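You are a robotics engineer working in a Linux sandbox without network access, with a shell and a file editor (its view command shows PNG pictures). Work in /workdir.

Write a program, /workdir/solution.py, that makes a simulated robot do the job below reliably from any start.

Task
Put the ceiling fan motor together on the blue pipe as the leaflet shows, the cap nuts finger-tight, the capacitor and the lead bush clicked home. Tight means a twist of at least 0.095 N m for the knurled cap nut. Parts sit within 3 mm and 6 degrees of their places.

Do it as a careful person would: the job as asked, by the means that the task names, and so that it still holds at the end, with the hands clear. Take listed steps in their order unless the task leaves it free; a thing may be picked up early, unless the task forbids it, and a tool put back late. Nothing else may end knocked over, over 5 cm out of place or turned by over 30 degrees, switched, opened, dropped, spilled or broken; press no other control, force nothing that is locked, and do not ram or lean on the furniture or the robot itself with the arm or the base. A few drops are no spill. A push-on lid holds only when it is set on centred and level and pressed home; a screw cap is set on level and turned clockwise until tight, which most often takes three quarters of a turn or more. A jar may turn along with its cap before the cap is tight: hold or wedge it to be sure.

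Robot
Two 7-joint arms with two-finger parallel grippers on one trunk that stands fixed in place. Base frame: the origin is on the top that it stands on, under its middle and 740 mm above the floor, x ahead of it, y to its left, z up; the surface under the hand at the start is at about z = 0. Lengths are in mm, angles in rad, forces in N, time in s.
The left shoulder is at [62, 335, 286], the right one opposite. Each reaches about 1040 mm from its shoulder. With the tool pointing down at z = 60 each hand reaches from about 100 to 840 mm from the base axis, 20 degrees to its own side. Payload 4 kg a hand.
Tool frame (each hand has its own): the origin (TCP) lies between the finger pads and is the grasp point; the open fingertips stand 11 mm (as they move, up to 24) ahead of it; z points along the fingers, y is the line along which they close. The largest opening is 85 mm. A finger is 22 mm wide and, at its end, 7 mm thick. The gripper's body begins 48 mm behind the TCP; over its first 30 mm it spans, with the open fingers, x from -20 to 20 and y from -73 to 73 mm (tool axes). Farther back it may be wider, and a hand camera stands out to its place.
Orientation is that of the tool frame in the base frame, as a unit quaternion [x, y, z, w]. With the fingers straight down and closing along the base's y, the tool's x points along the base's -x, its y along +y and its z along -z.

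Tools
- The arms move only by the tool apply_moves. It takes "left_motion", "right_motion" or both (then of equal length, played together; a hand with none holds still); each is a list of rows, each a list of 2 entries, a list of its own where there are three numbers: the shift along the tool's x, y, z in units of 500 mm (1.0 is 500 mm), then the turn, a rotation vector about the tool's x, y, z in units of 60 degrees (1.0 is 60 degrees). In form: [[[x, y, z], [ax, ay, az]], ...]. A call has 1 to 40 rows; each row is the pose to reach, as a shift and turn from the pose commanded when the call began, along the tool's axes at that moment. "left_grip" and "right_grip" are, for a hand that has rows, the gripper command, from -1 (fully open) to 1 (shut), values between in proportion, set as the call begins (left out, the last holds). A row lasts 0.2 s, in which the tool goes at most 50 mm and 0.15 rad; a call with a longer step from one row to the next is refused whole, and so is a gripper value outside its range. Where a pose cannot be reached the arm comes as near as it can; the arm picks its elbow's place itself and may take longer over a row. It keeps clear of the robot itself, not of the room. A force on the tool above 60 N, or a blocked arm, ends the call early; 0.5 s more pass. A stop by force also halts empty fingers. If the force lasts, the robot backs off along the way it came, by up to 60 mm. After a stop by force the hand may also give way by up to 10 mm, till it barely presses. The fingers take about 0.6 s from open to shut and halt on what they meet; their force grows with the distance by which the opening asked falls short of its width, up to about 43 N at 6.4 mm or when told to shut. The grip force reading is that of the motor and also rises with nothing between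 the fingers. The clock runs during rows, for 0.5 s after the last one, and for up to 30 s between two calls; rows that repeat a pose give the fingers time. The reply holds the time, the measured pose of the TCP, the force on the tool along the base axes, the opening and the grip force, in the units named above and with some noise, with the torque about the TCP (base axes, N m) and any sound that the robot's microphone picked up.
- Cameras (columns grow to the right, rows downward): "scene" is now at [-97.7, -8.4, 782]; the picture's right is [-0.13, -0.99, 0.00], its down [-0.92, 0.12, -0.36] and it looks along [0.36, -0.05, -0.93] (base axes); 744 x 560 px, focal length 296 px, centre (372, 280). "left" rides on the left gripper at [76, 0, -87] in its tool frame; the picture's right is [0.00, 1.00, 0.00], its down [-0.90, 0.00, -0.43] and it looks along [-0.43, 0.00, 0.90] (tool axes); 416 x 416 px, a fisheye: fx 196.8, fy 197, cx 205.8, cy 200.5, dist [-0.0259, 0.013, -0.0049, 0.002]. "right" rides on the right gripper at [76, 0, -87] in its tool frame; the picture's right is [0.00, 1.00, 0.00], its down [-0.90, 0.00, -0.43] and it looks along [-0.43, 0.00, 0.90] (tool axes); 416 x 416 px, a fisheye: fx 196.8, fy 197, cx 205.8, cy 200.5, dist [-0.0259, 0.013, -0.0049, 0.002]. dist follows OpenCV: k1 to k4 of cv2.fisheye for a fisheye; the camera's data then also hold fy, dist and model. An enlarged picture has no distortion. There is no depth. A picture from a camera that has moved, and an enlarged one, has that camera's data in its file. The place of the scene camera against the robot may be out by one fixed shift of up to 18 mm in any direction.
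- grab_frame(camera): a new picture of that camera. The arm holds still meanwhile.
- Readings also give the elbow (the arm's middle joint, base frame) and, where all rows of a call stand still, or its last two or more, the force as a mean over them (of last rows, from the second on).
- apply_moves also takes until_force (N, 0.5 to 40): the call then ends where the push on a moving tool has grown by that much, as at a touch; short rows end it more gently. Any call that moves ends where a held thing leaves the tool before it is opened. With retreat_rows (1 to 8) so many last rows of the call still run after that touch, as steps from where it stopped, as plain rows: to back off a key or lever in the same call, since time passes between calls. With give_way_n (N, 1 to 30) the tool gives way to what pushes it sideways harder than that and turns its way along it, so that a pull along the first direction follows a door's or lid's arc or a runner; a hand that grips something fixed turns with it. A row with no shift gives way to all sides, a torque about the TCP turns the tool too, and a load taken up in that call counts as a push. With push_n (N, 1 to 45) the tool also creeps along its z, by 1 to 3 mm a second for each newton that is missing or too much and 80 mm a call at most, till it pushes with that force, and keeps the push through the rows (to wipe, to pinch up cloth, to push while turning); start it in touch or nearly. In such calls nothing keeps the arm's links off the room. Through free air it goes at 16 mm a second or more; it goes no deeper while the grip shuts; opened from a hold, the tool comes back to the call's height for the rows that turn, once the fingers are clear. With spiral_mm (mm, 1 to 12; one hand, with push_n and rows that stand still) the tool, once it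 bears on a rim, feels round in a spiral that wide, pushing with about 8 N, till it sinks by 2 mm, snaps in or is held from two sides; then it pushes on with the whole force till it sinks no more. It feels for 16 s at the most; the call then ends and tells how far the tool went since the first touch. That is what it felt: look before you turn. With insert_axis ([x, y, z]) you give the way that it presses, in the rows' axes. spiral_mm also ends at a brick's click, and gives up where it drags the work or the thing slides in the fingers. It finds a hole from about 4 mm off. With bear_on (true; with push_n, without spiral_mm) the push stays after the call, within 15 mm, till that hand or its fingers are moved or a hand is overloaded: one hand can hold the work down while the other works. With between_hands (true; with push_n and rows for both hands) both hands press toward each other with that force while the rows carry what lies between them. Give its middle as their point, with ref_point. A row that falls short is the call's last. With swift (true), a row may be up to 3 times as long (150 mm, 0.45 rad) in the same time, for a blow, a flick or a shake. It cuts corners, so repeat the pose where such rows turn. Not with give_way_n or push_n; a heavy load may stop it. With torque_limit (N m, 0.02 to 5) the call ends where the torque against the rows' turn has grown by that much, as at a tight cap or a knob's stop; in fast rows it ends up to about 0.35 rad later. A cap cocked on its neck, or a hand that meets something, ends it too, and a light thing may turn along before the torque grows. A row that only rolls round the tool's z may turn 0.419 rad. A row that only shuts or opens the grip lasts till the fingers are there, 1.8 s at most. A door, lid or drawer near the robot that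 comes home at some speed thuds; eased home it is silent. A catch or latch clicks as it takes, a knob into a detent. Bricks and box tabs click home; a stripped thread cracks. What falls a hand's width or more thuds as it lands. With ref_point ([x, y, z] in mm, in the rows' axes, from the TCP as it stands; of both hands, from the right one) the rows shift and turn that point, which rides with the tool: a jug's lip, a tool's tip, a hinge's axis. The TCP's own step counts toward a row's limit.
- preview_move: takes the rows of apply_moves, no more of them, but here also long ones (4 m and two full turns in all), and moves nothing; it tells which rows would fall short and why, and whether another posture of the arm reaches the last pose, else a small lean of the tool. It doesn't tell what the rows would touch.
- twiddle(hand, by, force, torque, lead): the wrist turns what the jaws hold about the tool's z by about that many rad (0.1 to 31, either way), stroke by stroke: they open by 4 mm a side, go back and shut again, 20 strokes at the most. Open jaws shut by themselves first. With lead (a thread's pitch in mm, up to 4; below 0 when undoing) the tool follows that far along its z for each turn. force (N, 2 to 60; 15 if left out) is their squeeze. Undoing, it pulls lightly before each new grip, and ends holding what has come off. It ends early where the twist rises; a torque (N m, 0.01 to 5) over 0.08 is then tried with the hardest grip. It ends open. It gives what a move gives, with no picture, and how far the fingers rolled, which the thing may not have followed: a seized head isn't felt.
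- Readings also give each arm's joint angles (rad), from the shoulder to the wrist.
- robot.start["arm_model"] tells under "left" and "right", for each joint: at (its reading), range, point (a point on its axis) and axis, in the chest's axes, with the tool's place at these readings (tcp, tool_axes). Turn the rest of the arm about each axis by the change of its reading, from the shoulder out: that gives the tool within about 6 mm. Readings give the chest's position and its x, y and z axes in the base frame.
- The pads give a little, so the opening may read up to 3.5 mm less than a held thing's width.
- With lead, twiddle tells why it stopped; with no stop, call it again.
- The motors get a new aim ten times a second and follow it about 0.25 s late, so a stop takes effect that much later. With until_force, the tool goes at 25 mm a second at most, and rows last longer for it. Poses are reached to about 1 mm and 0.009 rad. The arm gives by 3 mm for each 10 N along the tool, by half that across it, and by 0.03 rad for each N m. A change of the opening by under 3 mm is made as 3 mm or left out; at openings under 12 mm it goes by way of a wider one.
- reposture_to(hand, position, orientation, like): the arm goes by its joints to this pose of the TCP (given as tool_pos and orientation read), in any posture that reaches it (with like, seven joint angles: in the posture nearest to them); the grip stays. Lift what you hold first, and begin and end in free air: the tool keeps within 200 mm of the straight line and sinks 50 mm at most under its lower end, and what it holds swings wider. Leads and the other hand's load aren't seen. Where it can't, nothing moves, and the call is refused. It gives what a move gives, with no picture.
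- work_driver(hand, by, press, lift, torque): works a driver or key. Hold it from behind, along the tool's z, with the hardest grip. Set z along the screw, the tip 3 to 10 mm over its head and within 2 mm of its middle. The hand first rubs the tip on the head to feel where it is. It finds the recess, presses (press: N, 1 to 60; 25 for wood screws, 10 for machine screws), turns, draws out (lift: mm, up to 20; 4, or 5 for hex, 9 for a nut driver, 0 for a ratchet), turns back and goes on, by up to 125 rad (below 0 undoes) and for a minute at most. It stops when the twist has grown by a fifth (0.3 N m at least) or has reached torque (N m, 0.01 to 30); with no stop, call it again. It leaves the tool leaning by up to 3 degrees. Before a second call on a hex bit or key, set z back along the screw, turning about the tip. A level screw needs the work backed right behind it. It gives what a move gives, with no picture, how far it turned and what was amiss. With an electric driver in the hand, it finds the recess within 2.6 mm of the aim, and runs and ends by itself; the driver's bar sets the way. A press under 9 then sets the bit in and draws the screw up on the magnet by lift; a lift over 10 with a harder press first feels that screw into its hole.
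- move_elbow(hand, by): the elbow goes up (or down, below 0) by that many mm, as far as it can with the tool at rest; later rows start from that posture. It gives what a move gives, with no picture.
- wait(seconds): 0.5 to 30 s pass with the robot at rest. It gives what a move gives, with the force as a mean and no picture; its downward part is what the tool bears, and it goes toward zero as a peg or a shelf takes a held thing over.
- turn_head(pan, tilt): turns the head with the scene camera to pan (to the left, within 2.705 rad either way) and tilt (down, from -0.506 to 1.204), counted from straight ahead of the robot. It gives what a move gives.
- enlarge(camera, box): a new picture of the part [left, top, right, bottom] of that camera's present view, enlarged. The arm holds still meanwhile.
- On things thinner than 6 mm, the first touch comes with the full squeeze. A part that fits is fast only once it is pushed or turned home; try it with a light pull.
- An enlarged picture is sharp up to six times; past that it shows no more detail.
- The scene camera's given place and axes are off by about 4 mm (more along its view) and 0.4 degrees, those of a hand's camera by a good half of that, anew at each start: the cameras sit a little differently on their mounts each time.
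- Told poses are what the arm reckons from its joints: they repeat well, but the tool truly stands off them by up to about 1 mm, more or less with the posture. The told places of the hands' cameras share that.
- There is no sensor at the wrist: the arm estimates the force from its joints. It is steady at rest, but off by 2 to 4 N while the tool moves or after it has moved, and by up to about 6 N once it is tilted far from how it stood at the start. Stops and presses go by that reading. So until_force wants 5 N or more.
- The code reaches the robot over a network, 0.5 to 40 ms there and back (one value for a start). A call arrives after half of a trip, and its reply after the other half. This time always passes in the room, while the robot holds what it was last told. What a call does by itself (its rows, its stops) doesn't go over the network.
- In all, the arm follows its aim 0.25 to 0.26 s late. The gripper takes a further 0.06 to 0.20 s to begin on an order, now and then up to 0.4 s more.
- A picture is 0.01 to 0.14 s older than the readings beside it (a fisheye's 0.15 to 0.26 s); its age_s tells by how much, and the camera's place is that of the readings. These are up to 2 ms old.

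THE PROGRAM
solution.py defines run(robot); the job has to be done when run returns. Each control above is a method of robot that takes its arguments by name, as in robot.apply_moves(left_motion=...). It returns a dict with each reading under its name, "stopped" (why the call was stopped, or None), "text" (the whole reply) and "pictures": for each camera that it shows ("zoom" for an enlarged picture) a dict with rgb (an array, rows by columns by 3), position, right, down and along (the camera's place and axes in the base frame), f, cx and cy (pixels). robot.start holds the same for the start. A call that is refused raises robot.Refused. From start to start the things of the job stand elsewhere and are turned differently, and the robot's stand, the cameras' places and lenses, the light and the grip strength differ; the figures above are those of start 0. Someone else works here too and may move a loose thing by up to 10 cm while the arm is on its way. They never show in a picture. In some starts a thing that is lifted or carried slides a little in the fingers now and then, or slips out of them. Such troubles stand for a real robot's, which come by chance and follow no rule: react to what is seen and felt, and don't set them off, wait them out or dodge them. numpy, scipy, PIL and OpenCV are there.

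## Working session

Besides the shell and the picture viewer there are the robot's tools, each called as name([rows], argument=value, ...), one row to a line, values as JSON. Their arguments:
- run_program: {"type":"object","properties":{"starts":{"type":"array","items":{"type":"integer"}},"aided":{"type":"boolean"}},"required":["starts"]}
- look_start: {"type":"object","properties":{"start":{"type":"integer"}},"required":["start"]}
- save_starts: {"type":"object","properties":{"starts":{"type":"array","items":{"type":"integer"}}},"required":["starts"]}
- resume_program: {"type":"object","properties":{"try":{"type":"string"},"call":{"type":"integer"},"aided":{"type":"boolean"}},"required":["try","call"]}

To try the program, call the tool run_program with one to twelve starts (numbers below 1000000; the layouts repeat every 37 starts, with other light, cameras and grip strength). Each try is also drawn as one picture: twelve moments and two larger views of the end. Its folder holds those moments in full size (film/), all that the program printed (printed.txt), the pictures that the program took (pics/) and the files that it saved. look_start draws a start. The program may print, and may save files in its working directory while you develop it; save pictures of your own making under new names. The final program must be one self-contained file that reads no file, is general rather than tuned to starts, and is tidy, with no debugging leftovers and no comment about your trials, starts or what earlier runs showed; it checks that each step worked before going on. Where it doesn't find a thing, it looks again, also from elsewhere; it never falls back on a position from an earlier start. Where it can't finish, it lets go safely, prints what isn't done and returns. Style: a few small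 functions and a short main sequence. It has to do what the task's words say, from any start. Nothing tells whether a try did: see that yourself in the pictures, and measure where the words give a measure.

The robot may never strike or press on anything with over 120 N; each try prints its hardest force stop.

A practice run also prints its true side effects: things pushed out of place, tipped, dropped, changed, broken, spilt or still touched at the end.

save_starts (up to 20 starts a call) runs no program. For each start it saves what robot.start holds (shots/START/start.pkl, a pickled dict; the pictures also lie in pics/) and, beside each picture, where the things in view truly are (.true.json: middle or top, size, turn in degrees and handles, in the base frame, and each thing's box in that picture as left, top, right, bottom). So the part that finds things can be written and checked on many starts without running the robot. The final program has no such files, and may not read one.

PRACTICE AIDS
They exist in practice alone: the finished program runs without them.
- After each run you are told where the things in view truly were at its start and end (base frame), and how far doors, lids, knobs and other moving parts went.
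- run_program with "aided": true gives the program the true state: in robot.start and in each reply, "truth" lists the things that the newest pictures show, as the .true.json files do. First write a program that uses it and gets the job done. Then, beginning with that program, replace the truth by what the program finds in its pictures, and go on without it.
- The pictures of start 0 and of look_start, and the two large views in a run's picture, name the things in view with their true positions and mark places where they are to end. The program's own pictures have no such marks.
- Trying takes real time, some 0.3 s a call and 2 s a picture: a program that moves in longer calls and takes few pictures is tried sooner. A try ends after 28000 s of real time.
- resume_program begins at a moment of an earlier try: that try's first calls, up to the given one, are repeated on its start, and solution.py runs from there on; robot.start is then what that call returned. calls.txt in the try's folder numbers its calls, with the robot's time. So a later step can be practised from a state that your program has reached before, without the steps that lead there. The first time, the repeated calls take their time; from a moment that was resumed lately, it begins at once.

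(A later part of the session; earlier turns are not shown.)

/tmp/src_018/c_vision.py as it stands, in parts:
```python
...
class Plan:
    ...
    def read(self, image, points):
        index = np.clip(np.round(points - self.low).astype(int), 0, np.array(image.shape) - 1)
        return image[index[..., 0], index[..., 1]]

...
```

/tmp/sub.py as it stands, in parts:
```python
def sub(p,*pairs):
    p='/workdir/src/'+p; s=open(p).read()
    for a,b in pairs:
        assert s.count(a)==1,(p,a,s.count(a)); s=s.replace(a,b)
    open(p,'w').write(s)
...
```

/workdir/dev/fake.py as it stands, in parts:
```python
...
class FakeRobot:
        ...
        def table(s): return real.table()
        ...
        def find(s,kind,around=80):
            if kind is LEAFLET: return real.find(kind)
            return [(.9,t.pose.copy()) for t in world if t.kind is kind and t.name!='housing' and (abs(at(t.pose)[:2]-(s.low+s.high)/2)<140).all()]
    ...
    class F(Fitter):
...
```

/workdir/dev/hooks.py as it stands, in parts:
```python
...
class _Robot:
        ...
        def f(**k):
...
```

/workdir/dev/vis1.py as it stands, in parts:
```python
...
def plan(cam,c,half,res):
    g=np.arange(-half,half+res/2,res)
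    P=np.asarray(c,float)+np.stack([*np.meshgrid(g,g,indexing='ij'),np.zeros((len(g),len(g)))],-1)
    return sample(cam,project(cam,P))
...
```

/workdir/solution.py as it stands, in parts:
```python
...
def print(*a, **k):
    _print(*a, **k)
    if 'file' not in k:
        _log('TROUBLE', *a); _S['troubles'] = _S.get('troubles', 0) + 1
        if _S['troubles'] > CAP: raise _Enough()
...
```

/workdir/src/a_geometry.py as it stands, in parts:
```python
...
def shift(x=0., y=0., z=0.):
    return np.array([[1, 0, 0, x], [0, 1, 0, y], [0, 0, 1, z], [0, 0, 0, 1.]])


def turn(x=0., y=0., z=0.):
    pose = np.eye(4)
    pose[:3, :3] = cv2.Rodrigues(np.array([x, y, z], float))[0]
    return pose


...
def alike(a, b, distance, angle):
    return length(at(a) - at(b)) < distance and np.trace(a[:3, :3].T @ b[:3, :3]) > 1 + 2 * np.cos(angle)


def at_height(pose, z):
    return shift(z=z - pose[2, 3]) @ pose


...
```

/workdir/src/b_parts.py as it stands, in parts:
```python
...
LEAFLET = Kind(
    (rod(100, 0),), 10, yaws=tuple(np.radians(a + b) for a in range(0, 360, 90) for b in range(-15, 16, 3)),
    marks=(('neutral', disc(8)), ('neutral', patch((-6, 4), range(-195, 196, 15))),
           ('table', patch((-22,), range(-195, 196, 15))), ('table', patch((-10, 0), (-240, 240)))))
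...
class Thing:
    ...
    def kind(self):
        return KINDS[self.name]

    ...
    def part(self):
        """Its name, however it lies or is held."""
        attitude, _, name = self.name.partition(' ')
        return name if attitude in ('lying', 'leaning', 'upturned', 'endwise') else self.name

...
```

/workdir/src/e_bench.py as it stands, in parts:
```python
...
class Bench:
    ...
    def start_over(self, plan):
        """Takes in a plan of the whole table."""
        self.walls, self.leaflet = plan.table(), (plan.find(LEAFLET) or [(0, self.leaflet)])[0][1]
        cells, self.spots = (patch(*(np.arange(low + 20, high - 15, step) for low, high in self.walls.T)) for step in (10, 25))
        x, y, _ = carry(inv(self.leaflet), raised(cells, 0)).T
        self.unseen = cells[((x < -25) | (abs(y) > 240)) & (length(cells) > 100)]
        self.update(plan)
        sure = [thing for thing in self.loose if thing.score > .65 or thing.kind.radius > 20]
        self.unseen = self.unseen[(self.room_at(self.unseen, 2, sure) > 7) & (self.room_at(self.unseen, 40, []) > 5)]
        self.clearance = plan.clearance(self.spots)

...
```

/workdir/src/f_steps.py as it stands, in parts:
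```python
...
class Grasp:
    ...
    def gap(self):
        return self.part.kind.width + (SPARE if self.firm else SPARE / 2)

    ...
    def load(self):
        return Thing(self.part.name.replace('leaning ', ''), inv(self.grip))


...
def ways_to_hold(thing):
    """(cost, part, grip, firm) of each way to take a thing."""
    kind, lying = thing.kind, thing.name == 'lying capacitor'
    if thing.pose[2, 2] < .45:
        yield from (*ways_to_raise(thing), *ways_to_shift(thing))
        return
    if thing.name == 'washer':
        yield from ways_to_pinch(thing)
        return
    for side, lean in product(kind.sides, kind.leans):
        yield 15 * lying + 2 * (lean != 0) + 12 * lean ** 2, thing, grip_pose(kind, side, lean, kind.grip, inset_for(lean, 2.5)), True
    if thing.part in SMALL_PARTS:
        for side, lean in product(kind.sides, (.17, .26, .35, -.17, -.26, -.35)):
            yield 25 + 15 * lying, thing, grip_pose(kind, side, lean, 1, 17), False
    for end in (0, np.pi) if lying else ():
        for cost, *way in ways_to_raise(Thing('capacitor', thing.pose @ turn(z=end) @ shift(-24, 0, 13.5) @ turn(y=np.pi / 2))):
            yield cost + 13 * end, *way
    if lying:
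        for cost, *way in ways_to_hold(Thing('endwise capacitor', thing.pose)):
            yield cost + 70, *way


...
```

```bash
cd /workdir; cat > /tmp/e2.py <<'E'
exec(open('/tmp/sub.py').read())
sub('f_steps.py',("yield cost + 70, *way","yield cost + 150, *way"))
sub('e_bench.py',
 ("""        self.walls, self.leaflet = plan.table(), (plan.find(LEAFLET) or [(0, self.leaflet)])[0][1]
""","""        self.walls = plan.table()
        for _, pose in plan.find(LEAFLET)[:1]:
            if not self.upset or not alike(pose, self.leaflet, 40, .1):    # a fallen part may seem to lengthen it
                self.leaflet = pose
"""))
E
python3 /tmp/e2.py; grep -n "def alike" -A4 src/a_geometry.py; ./build.sh dev; cat build.sh; cat dev/fake.py | head -120
```

```text
82:def alike(a, b, distance, angle):
83-    return length(at(a) - at(b)) < distance and np.trace(a[:3, :3].T @ b[:3, :3]) > 1 + 2 * np.cos(angle)
84-
85-
86-def at_height(pose, z):
1904 solution.py
#!/bin/bash
# build.sh final | dev | fast  [steps to do] [cap on troubles] [run to resume] [step to resume at] [extra hook file]
cd /workdir
cat src/*.py | sed -e :a -e '/^\n*$/{$d;N;ba' -e '}' > solution.py
if [ "$1" != final ]; then (echo; echo "FAST, UPTO, CAP = $([ "$1" = fast ] && echo True || echo False), ${2:-None}, ${3:-10}"
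  if [ -n "$4" ] && [ "$4" != - ]; then python3 -c "
import pickle,base64,zlib,sys
st=pickle.load(open('runs/$4/states.pkl','rb'))[$5]; print('resume at call',st['call'],file=sys.stderr)
print('FROM, STATE = $5,',repr(base64.b64encode(zlib.compress(pickle.dumps(st))).decode()))"; else echo "STATE = None"; fi
  cat dev/hooks.py $6) >> solution.py; fi
python3 -m py_compile solution.py && wc -l solution.py
exec(open('/workdir/dev/lib.py').read())
import os, io, contextlib, traceback
RealPlan=Plan; DEBUG=os.environ.get('DEBUG')
class Refused(Exception): pass
def truth_things(truth):
    out=[]
    for t in truth:
        n=NAMES.get(t['name']) or {'stator rest':'rest'}.get(t['name'])
        if not n: continue
        c=np.array(t['centre']); y=np.radians(t['yaw'])
        if n=='clip': p=shift(*c[:2])@turn(z=y)@shift(-19)
        elif n=='stator': n='leaning stator'; p=shift(*c[:2])
        elif n=='washer': p=shift(*c[:2])@turn(z=y)
        elif n=='housing': continue
        else: p=shift(*c[:2])@turn(z=y)
        out.append(Thing(n,p))
    W=[t for t in out if t.name=='washer']
    if W: out.append(Thing('rail',shift(*np.mean([at(w.pose) for w in W],0))@turn(z=heading(W[0].pose))))
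    return out
class FakeRobot:
    Refused=Refused
    def __init__(s,start,world):
        s.st=pickle.load(open(f'/workdir/shots/{start}/start.pkl','rb')); s.world=world; s.log=[]; s.pose={}; s.gap={}; s.lens={}
        for a in 'left','right':
            p=shift(*s.st[a+'_tool_pos']); p[:3,:3]=Rotation.from_quat(s.st[a+'_orientation']).as_matrix(); s.pose[a]=p; s.gap[a]=85.
            s.lens[a]=carried_view(inv(p),s.st['pictures'][a])
    def reply(s,stopped=None,text='',**k):
        r={'stopped':stopped,'text':text,**k}
        for a in s.pose:
            r[a+'_tool_pos']=at(s.pose[a]).copy(); r[a+'_orientation']=Rotation.from_matrix(s.pose[a][:3,:3]).as_quat(); r[a+'_finger_gap']=s.gap[a]
        return r
    def step_width(s): return KINDS[s.step.name].width+2
    def wait(s,seconds): return s.reply()
    def turn_head(s,pan,tilt): return s.reply()
    def view(s,camera): return s.st['pictures']['scene'] if camera=='scene' else carried_view(s.pose[camera],s.lens[camera])
    def grab_frame(s,camera): s.log.append('pic'); return {'pictures':{camera:s.view(camera)}}
    def enlarge(s,camera,box):
        s.log.append('pic')
        assert box[2]>box[0]+5 and box[3]>box[1]+5, box
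        return {'pictures':{'zoom':s.view(camera)}}
    def reposture_to(s,hand,position,orientation,like=None):
        p=shift(*position); p[:3,:3]=Rotation.from_quat(orientation).as_matrix(); s.pose[hand]=p; s.log.append('jump'); return s.reply()
    def preview_move(s,**k): return {'text':'every row is in reach'}
    def twiddle(s,hand,by,force,lead,torque=None):
        s.turns=getattr(s,'turns',0)+1; s.pose[hand]=shift(z=-1.5)@s.pose[hand]; s.gap[hand]=20; return s.reply(None if s.turns%3 else 'the twist at the wrist rose to the torque asked for')
    def apply_moves(s,until_force=None,push_n=None,spiral_mm=None,insert_axis=None,**k):
        a='left' if 'left_motion' in k else 'right'; rows=k[a+'_motion']; assert 1<=len(rows)<=40; s.log.append('move')
        prev=np.eye(4)
        for sh,ro in rows:
            c=shift(*np.array(sh)*500)@turn(*np.array(ro)*np.pi/3); d=inv(prev)@c; prev=c
            assert length(at(d))<=50 and length(spin(d))<=(.419 if abs(spin(d)[:2]).max()+length(at(d))<1e-6 else .15),(at(d),spin(d))
        s.pose[a]=s.pose[a]@(np.eye(4) if until_force==8 and 6.5<length(at(c))<7.5 else c); text=''
        arm=next((x for x in s.fitter.arms if x.side==a),None)
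        if until_force and arm.load:
            floor=(s.step.held if s.gap[a]<s.step_width() else 0) if apart(s.pose[a]@arm.load.pose,s.fitter.bench.site)<90 else 0
            if until_force>10: floor=s.step.home; text='heard: snap'
            foot=(s.pose[a]@arm.load.pose)[2,3]
            if foot<floor: s.pose[a]=shift(z=floor-foot)@s.pose[a]
        if a+'_grip' in k:
            assert -1<=k[a+'_grip']<=1
            s.gap[a]=(1-k[a+'_grip'])/2*85
            if s.gap[a]<1 and arm.load: s.gap[a]=arm.load.kind.width-1.5
            elif s.gap[a]<1:
                near=min((t for t in s.world if t.name not in('rail','rest')),key=lambda t:apart(t.pose,s.pose[a])+100*(not t.name.endswith(s.step.name)))
                s.world.remove(near); s.gap[a]=near.kind.width-1.5; DEBUG and print('grip',s.step.name,near.name,at(near.pose),at(s.pose[a]))
            elif arm.load and apart(s.pose[a]@arm.load.pose,s.fitter.bench.housing.pose)>90:
                p=s.pose[a]@arm.load.pose; s.world.append(Thing(arm.load.name,shift(*at(p)[:2])@turn(z=heading(p))))
        return s.reply(text=text)
def trial(start):
    global Plan, tumbled, shows_dark_end, refine, fit, turned_to_studs, tilted_stator
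    d=pickle.load(open(f'/workdir/runs/015_start{start}/data.pkl','rb')); t0=time.time()
    real=RealPlan(d['tiles']+[d['cam']],(-200,-750),(1000,800)); world=truth_things(d['truth']); rb=FakeRobot(start,world); out=[]
    world+=[Thing(n,shift(x,y)) for n,x,y in {0:[('nut',300,-41)],9:[('spacer',395,88)]}.get(start,[])]
    class FakePlan(RealPlan):
        def __init__(s,views,low,high): s.eye,s.low,s.high=views[0]['position'],np.array(low),np.array(high)
        def share_at(s,colour,thing,points): return (colour=="seen")*(abs(at(thing.pose)[:2]-(s.low+s.high)/2).max()<170-thing.kind.radius)
        def covered(s,places): return np.ones(len(places),bool)
        def slide(s,xy,a,b): return xy
        def table(s): return real.table()
        def clearance(s,p): return real.clearance(p)
        def find(s,kind,around=80):
            if kind is LEAFLET: return real.find(kind)
            return [(.9,t.pose.copy()) for t in world if t.kind is kind and t.name!='housing' and (abs(at(t.pose)[:2]-(s.low+s.high)/2)<140).all()]
    Plan=FakePlan
    shows_dark_end=lambda *a:True
    tumbled=lambda views,thing:thing.pose
    refine=lambda views,pose,*a:(pose,.9)
    fit=lambda model,spread,reach:(model(np.zeros(len(spread))) and np.zeros(len(spread)),.9)
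    turned_to_studs=lambda views,pose,*a:pose@turn(z=.1)
    tilted_stator=lambda views,pose:pose@turn(.3 if start==9 else 0)
    class F(Fitter):
        def table_plan(s):
            for arm in s.arms: park(s.bench,arm)
            s.head=d['cam']; out.append('SURVEY'); return real
        def look_into(s,p,arms=None):
            super().look_into(p,arms); a=s.at_work(); arms or out.append('look %d,%d %s(%d,%d)'%(*p[0,:2],a.side[0],*at(a.pose)[:2]))
        def handle(s,step): rb.step=step; super().handle(step)
        def take_over(s,g):
            out.append(f'{g.arm.side[0]} pick {g.thing.name} lean {np.degrees(np.arccos(-g.pose[2,2])):.0f}'+' EDGE'*(not g.firm)+' swing %.1f'%g.arm.joints_for(g.pose)[0]); super().take_over(g)
        def set_down(s,arm): super().set_down(arm); out.append('set down %s'%at(s.bench.loose[-1].pose)[:2].round())
    f=F(rb); rb.fitter=f; lines=[]
    try:
        f.prepare(); world.append(Thing('housing',f.bench.housing.pose)); lines.append(f'== {start} prepare {time.time()-t0:.0f}s jumps {rb.log.count("jump")} unseen {len(f.bench.unseen)} '+', '.join(t.name+('' if any(w.name==t.name and apart(w.pose,t.pose)<35 for w in world) else '(FALSE %d,%d)'%tuple(at(t.pose)[:2])) for t in f.bench.loose if not any(w.name==t.name and apart(w.pose,t.pose)<35 for w in world))+' missing: '+', '.join(w.name for w in world if w.name!='housing' and not any(w.name==t.name and apart(w.pose,t.pose)<35 for t in f.bench.loose)))
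        out.clear(); t1=time.time(); f.take_stock(); lines.append(f'  stock {time.time()-t1:5.1f}s '+'; '.join(out))
        for step in STEPS:
            if not any(w.name.endswith(step.name) for w in world): lines.append('  (no %s)'%step.name); continue
            rb.step=step; t1=time.time(); out.clear(); rb.log.clear(); buf=io.StringIO()
            try:
                with contextlib.redirect_stdout(buf): f.install(step)
            finally: lines.append(f'  {step.name:14s}{time.time()-t1:5.1f}s j{rb.log.count("jump")} m{rb.log.count("move")} p{rb.log.count("pic")} '+'; '.join(out)[:200]+' '+buf.getvalue().replace('\n',' / ')[:200])
        f.stand_clear()
    except Exception: lines.append(traceback.format_exc()[-600:]+str(out))
    return '\n'.join(lines)
if __name__=='__main__':
    from multiprocessing import Pool
    for l in Pool(2).imap(trial,[int(a) for a in sys.argv[1:]]): print(l,flush=True)
```

```bash
cd /workdir; python3 - <<'E'
s=open('dev/fake.py').read()
s=s.replace("s.world.remove(near); s.gap[a]=near.kind.width-1.5;","s.world.remove(near); s.gap[a]=46.5 if near.name=='lying capacitor' and abs(s.pose[a][:3,1]@near.pose[:3,0])>.9 else near.kind.width-1.5;")
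s=s.replace("s.world.append(Thing(arm.load.name,","s.world.append(Thing(arm.load.name.replace('endwise','lying'),")
s=s.replace("            rb.step=step; t1=time.time(); out.clear();","""            if step.name=='capacitor':
                for t in world+f.bench.loose:
                    if t.part=='capacitor': t.name,t.pose='lying capacitor',at_height(f.bench.leaflet@shift(-30,-120)@turn(z=np.pi/2),0)
                F.survey=lambda s:None; f.bench.upset.add('capacitor')
            rb.step=step; t1=time.time(); out.clear();""")
s=s.replace("pick {g.thing.name}","pick {g.part.name}")
open('/tmp/fake2.py','w').write(s)
E
(OMP_NUM_THREADS=1 timeout 400 python3 /tmp/fake2.py 13 > /tmp/f2.txt 2>&1 &) ; OMP_NUM_THREADS=1 timeout 400 python3 dev/fake.py 5 2>&1 | cut -c1-220; sleep 5; cut -c1-260 /tmp/f2.txt
```

```text
housing: the fingers did not get it
housing: the fingers did not get it
housing: the fingers did not get it
housing: the fingers did not get it
== 5 prepare 5s jumps 18 unseen 883 rest(FALSE 359,-86) missing: 
kdir/src/g_shop.py", line 600, in install
    self.handle(step)
    ~~~~~~~~~~~^^^^^^
  File "/workdir/dev/fake.py", line 97, in handle
    def handle(s,step): rb.step=step; super().handle(step)
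                                      ~~~~~~~~~~~~~~^^^^^^
  File "/workdir/src/g_shop.py", line 567, in handle
    self.pick(step)
    ~~~~~~~~~^^^^^^
  File "/workdir/src/g_shop.py", line 436, in pick
    grasp = self.sight(step)
  File "/workdir/src/g_shop.py", line 431, in sight
    raise Missing(f'no {step.name} was found where it can be taken')
Missing: no housing was found where it can be taken
['look 415,115 l(387,131)', 'look 395,195 l(367,179)', 'look 145,355 l(182,377)', 'look 205,455 l(242,477)', 'look 215,565 l(199,538)', 'look 335,55 l(318,83)', 'look 315,-54 l(298,-26)', 'look 125,635 l(125,603)', 'look
```

```bash
cd /workdir; cat src/a_geometry.py | head -40; grep -n "#" src/*.py | grep -v "# ------" | cut -c1-170; python3 -m pyflakes --version 2>&1 | head -1
```

```text
"""Puts the ceiling fan motor together on the blue pipe, in the order of its leaflet.

Lengths are in mm and angles in rad. A pose is a 4 x 4 matrix in the base frame. The pose
of a part has its origin in the middle of the part's foot and its z along the part's axis.
"""
from contextlib import suppress
from dataclasses import dataclass, replace
from itertools import islice, product

import cv2
import numpy as np
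from numpy.linalg import inv
from scipy.ndimage import gaussian_filter1d
from scipy.spatial.transform import Rotation

UP = np.array([0., 0., 1.])
FULL_TURN = tuple(np.arange(24) * np.pi / 12)


class Failed(Exception):
    """A move or a step did not work."""


class Missing(Failed):
    """No part was found that can be taken."""


class Stuck(Failed):
    """A part is in its place but will not go home."""


class NoWay(Failed):
    """The robot has refused a move."""


# ---------------------------------------------------------------- poses

def shift(x=0., y=0., z=0.):
    return np.array([[1, 0, 0, x], [0, 1, 0, y], [0, 0, 1, z], [0, 0, 0, 1.]])

src/b_parts.py:6:    solids: tuple             # upright tubes: x, y, inner radius, outer radius, bottom, top
src/b_parts.py:7:    level: float              # height of the marks
src/b_parts.py:8:    marks: tuple = ()         # (colour, points seen from above), the first round; '-red' is any but red
src/b_parts.py:9:    yaws: tuple = (0.,)       # headings that look different
src/b_parts.py:10:    least: float = .5         # how well the marks must agree
src/b_parts.py:12:    mouth: tuple = ()         # an edge that is not seen when it is upside down
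src/b_parts.py:13:    width: float = 0.         # between the pads
src/b_parts.py:14:    grip: float = 2.          # height of the fingertips over the foot
src/b_parts.py:15:    sides: tuple = FULL_TURN  # where the hand camera may be
src/b_parts.py:17:    lean: float = .55         # how far the hand may lean against the axis while fitting it
src/b_parts.py:41:ON_PIPE = 38.    # height of the housing's foot
src/b_parts.py:42:RIDGE, LEDGE = 15., 8.    # heights of the washers' rail
src/b_parts.py:43:CUP = 31.5       # from the shaft to the cup of the clip
src/b_parts.py:130:    score: float = 1.          # 0 once it was not there when it was to be taken
src/b_parts.py:131:    suspected: bool = False    # it only seems to lie on another thing, or was seen better elsewhere
src/d_arm.py:37:        self.load = None    # the thing in the fingers, with its pose in the tool frame
src/d_arm.py:39:        self.refused = []   # places of the wrist to which no way was found
src/e_bench.py:3:COLUMNS = rod(52, 340, 60, 330), rod(52, 340, 60, -330)    # they carry the shoulders
src/e_bench.py:5:MAST = np.array([-70., 0.])    # it carries the head
src/e_bench.py:15:        self.loose, self.upset = [], set()    # the things on the table, and the names of parts that may have fallen
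src/e_bench.py:115:            if not self.upset or not alike(pose, self.leaflet, 40, .1):    # a fallen part may seem to lengthen it
src/f_steps.py:7:    home: float = 0.          # where it ends
src/f_steps.py:8:    held: float = 0.          # where it comes to rest in the fingers
src/f_steps.py:9:    entry: float = 0.         # where it can first meet something
src/f_steps.py:10:    guide: tuple = ()         # edges to aim it by, and their height
src/f_steps.py:12:    yaws: tuple = FULL_TURN   # the headings it may have
src/f_steps.py:13:    slack: float = 4.5        # how much higher it may seem to rest
src/f_steps.py:14:    sag: float = 0.           # how far its seat tilts outwards when it is pressed
src/f_steps.py:16:    aside: Thing = None       # instead of all that: this thing is to be moved to a free place
src/f_steps.py:43:CLEAR = 190.    # fingertips and loads travel at this height
src/f_steps.py:44:LOW = 80.       # but for the housing, which must not fall far
src/f_steps.py:45:SPARE = 12.     # the fingers open this much wider than the part
src/f_steps.py:51:    thing: Thing       # as it is known on the table
src/f_steps.py:52:    part: Thing        # as it will be held: a lying capacitor may be taken as one that is to stand
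src/f_steps.py:53:    grip: np.ndarray   # the tool in the part's frame
src/f_steps.py:54:    firm: bool         # if not, it is only good for getting the part out of a corner
src/g_shop.py:241:        self.tried = []     # the arms and tool poses that were used in vain in this step
src/g_shop.py:242:        self.eyes = []      # where the hand cameras have looked from in this step
src/g_shop.py:243:        self.chances = 0    # how often the part may still be offered to its seat as it is held
python3.13: No module named pyflakes
```

```bash
cd /workdir; sleep 20; cut -c1-260 /tmp/f2.txt; sed 's#/workdir/src/#/tmp/src_035/#' dev/lib.py > /tmp/lib035.py; sed 's#/workdir/dev/lib.py#/tmp/lib035.py#' dev/fake.py > /tmp/fake035.py; DEBUG=1 OMP_NUM_THREADS=1 timeout 300 python3 /tmp/fake035.py 5 2>&1 | cut -c1-200 | head -16
```

```text
== 13 prepare 6s jumps 18 unseen 809 rest(FALSE 308,-106) missing: washer, nut
  stock   0.4s look 337,123 r(309,107); look 117,373 r(292,272)
  black bearing   2.7s j2 m15 p5 r pick black bearing lean 0 swing 1.1 
  stator          2.2s j7 m14 p7 l pick stator lean 0 swing -1.3 
  spacer          2.1s j3 m15 p5 l pick spacer lean 0 swing -1.0 
  blue bearing    1.6s j3 m15 p5 l pick blue bearing lean 0 swing -1.3 
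  cover           1.5s j3 m15 p6 l pick cover lean 10 swing -0.2 
  washer          1.6s j7 m15 p5 r pick washer lean 10 swing 1.3 
  washer          1.6s j3 m15 p5 r pick washer lean 30 swing 1.3 
  washer          5.0s j9 m29 p7 l pick washer lean 43 EDGE swing 1.3; set down [392. -47.]; l pick washer lean 0 swing -0.8 
  washer          4.7s j9 m29 p7 r pick washer lean 30 EDGE swing 1.2; set down [367. -22.]; r pick washer lean 0 swing 0.8 
  nut             6.3s j6 m19 p5 l pick nut lean 0 swing 0.4 
  nut            10.6s j6 m32 p7 l pick nut lean 43 swing 0.9; set down [ 392. -147.]; l pick nut lean 0 swing -1.0 
  nut             9.8s j7 m32 p7 l pick nut lean 43 swing -2.5; set down [392. -72.]; l pick nut lean 0 swing -0.9 
  nut             7.7s j8 m32 p7 r pick nut lean 20 EDGE swing 1.6; set down [392. -47.]; r pick nut lean 0 swing 0.7 
  clip            0.4s j3 m15 p5 r pick clip lean 10 swing 0.2 
  capacitor       4.4s j13 m41 p8 r pick endwise capacitor lean 10 swing 0.7; set down [ 342. -272.]; r pick capacitor lean 25 swing -0.2; set down [392. 428.]; l pick capacitor lean 0 swing 0.3 
  bush            9.5s j5 m29 p7 l pick bush lean 20 EDGE swing -1.5; set down [367. -22.]; l pick bush lean 0 swing -0.9 
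grip housing housing [340.94 137.82  38.  ] [340.94 137.82  67.21]
grip housing housing [585.16 470.94   0.  ] [585.16 470.94  29.21]
grip housing blue bearing [410.  55.   0.] [340.94 137.82  67.21]
housing: the fingers did not get it
grip housing nut [243.  43.   0.] [341.24 138.52  67.21]
housing: the fingers did not get it
grip stator leaning stator [248. -60.   0.] [248.  -60.   98.2]
grip housing nut [199. 246.   0.] [341.24 138.52  67.21]
housing: the fingers did not get it
grip cover cover [391. 358.   0.] [391.   358.    34.78]
grip housing washer [239. 316.   0.] [341.24 138.52  67.21]
housing: the fingers did not get it
== 5 prepare 10s jumps 18 unseen 883 rest(FALSE 359,-86) missing: 
"/tmp/src_035/g_shop.py", line 600, in install
    self.handle(step)
    ~~~~~~~~~~~^^^^^^
```

```bash
cd /workdir; ./build.sh final; rm -rf /tmp/src_036; cp -r src /tmp/src_036; cp solution.py /tmp/solution_036.py; python3 - <<'E'
import ast,builtins,collections,re
s=open('/workdir/solution.py').read(); t=ast.parse(s)
used=collections.Counter(n.id for n in ast.walk(t) if isinstance(n,ast.Name) and isinstance(n.ctx,ast.Load))
used+=collections.Counter(n.attr for n in ast.walk(t) if isinstance(n,ast.Attribute))
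defs=[n.name for n in ast.walk(t) if isinstance(n,(ast.FunctionDef,ast.ClassDef))]+[a.asname or a.name for n in ast.walk(t) if isinstance(n,(ast.Import,ast.ImportFrom)) for a in n.names]
print('unused',[d for d in defs if not used[d] and not d.startswith('__')])
stored={n.id for n in ast.walk(t) if isinstance(n,ast.Name) and isinstance(n.ctx,ast.Store)}|{a.arg for n in ast.walk(t) if isinstance(n,ast.arguments) for a in n.args+n.kwonlyargs+[x for x in (n.vararg,n.kwarg) if x]}|set(defs)|{n.name for n in ast.walk(t) if isinstance(n,ast.ExceptHandler)}
print('undefined',{n.id for n in ast.walk(t) if isinstance(n,ast.Name) and n.id not in stored and not hasattr(builtins,n.id)})
print('file use',re.findall(r'open\(|pickle|truth|json|imwrite',s))
E
tail -18 solution.py; df -h /workdir | tail -1
```

```text
1799 solution.py
unused ['run']
undefined set()
file use []
                    arm.lost_load()


def run(robot):
    fitter, steps = Fitter(robot), list(STEPS)
    try:
        try:
            fitter.prepare()
        except Failed as trouble:
            print(f'Looking again, since {trouble}')
            fitter.prepare()
        fitter.take_stock()
        while steps:
            fitter.install(steps[0])
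            steps.pop(0)
    except Failed as trouble:
        print(f'Stopped, since {trouble}. Not fitted:', ', '.join(step.name for step in steps))
    fitter.stand_clear()
/dev/vda        252G  2.0G   80G   3% /
```

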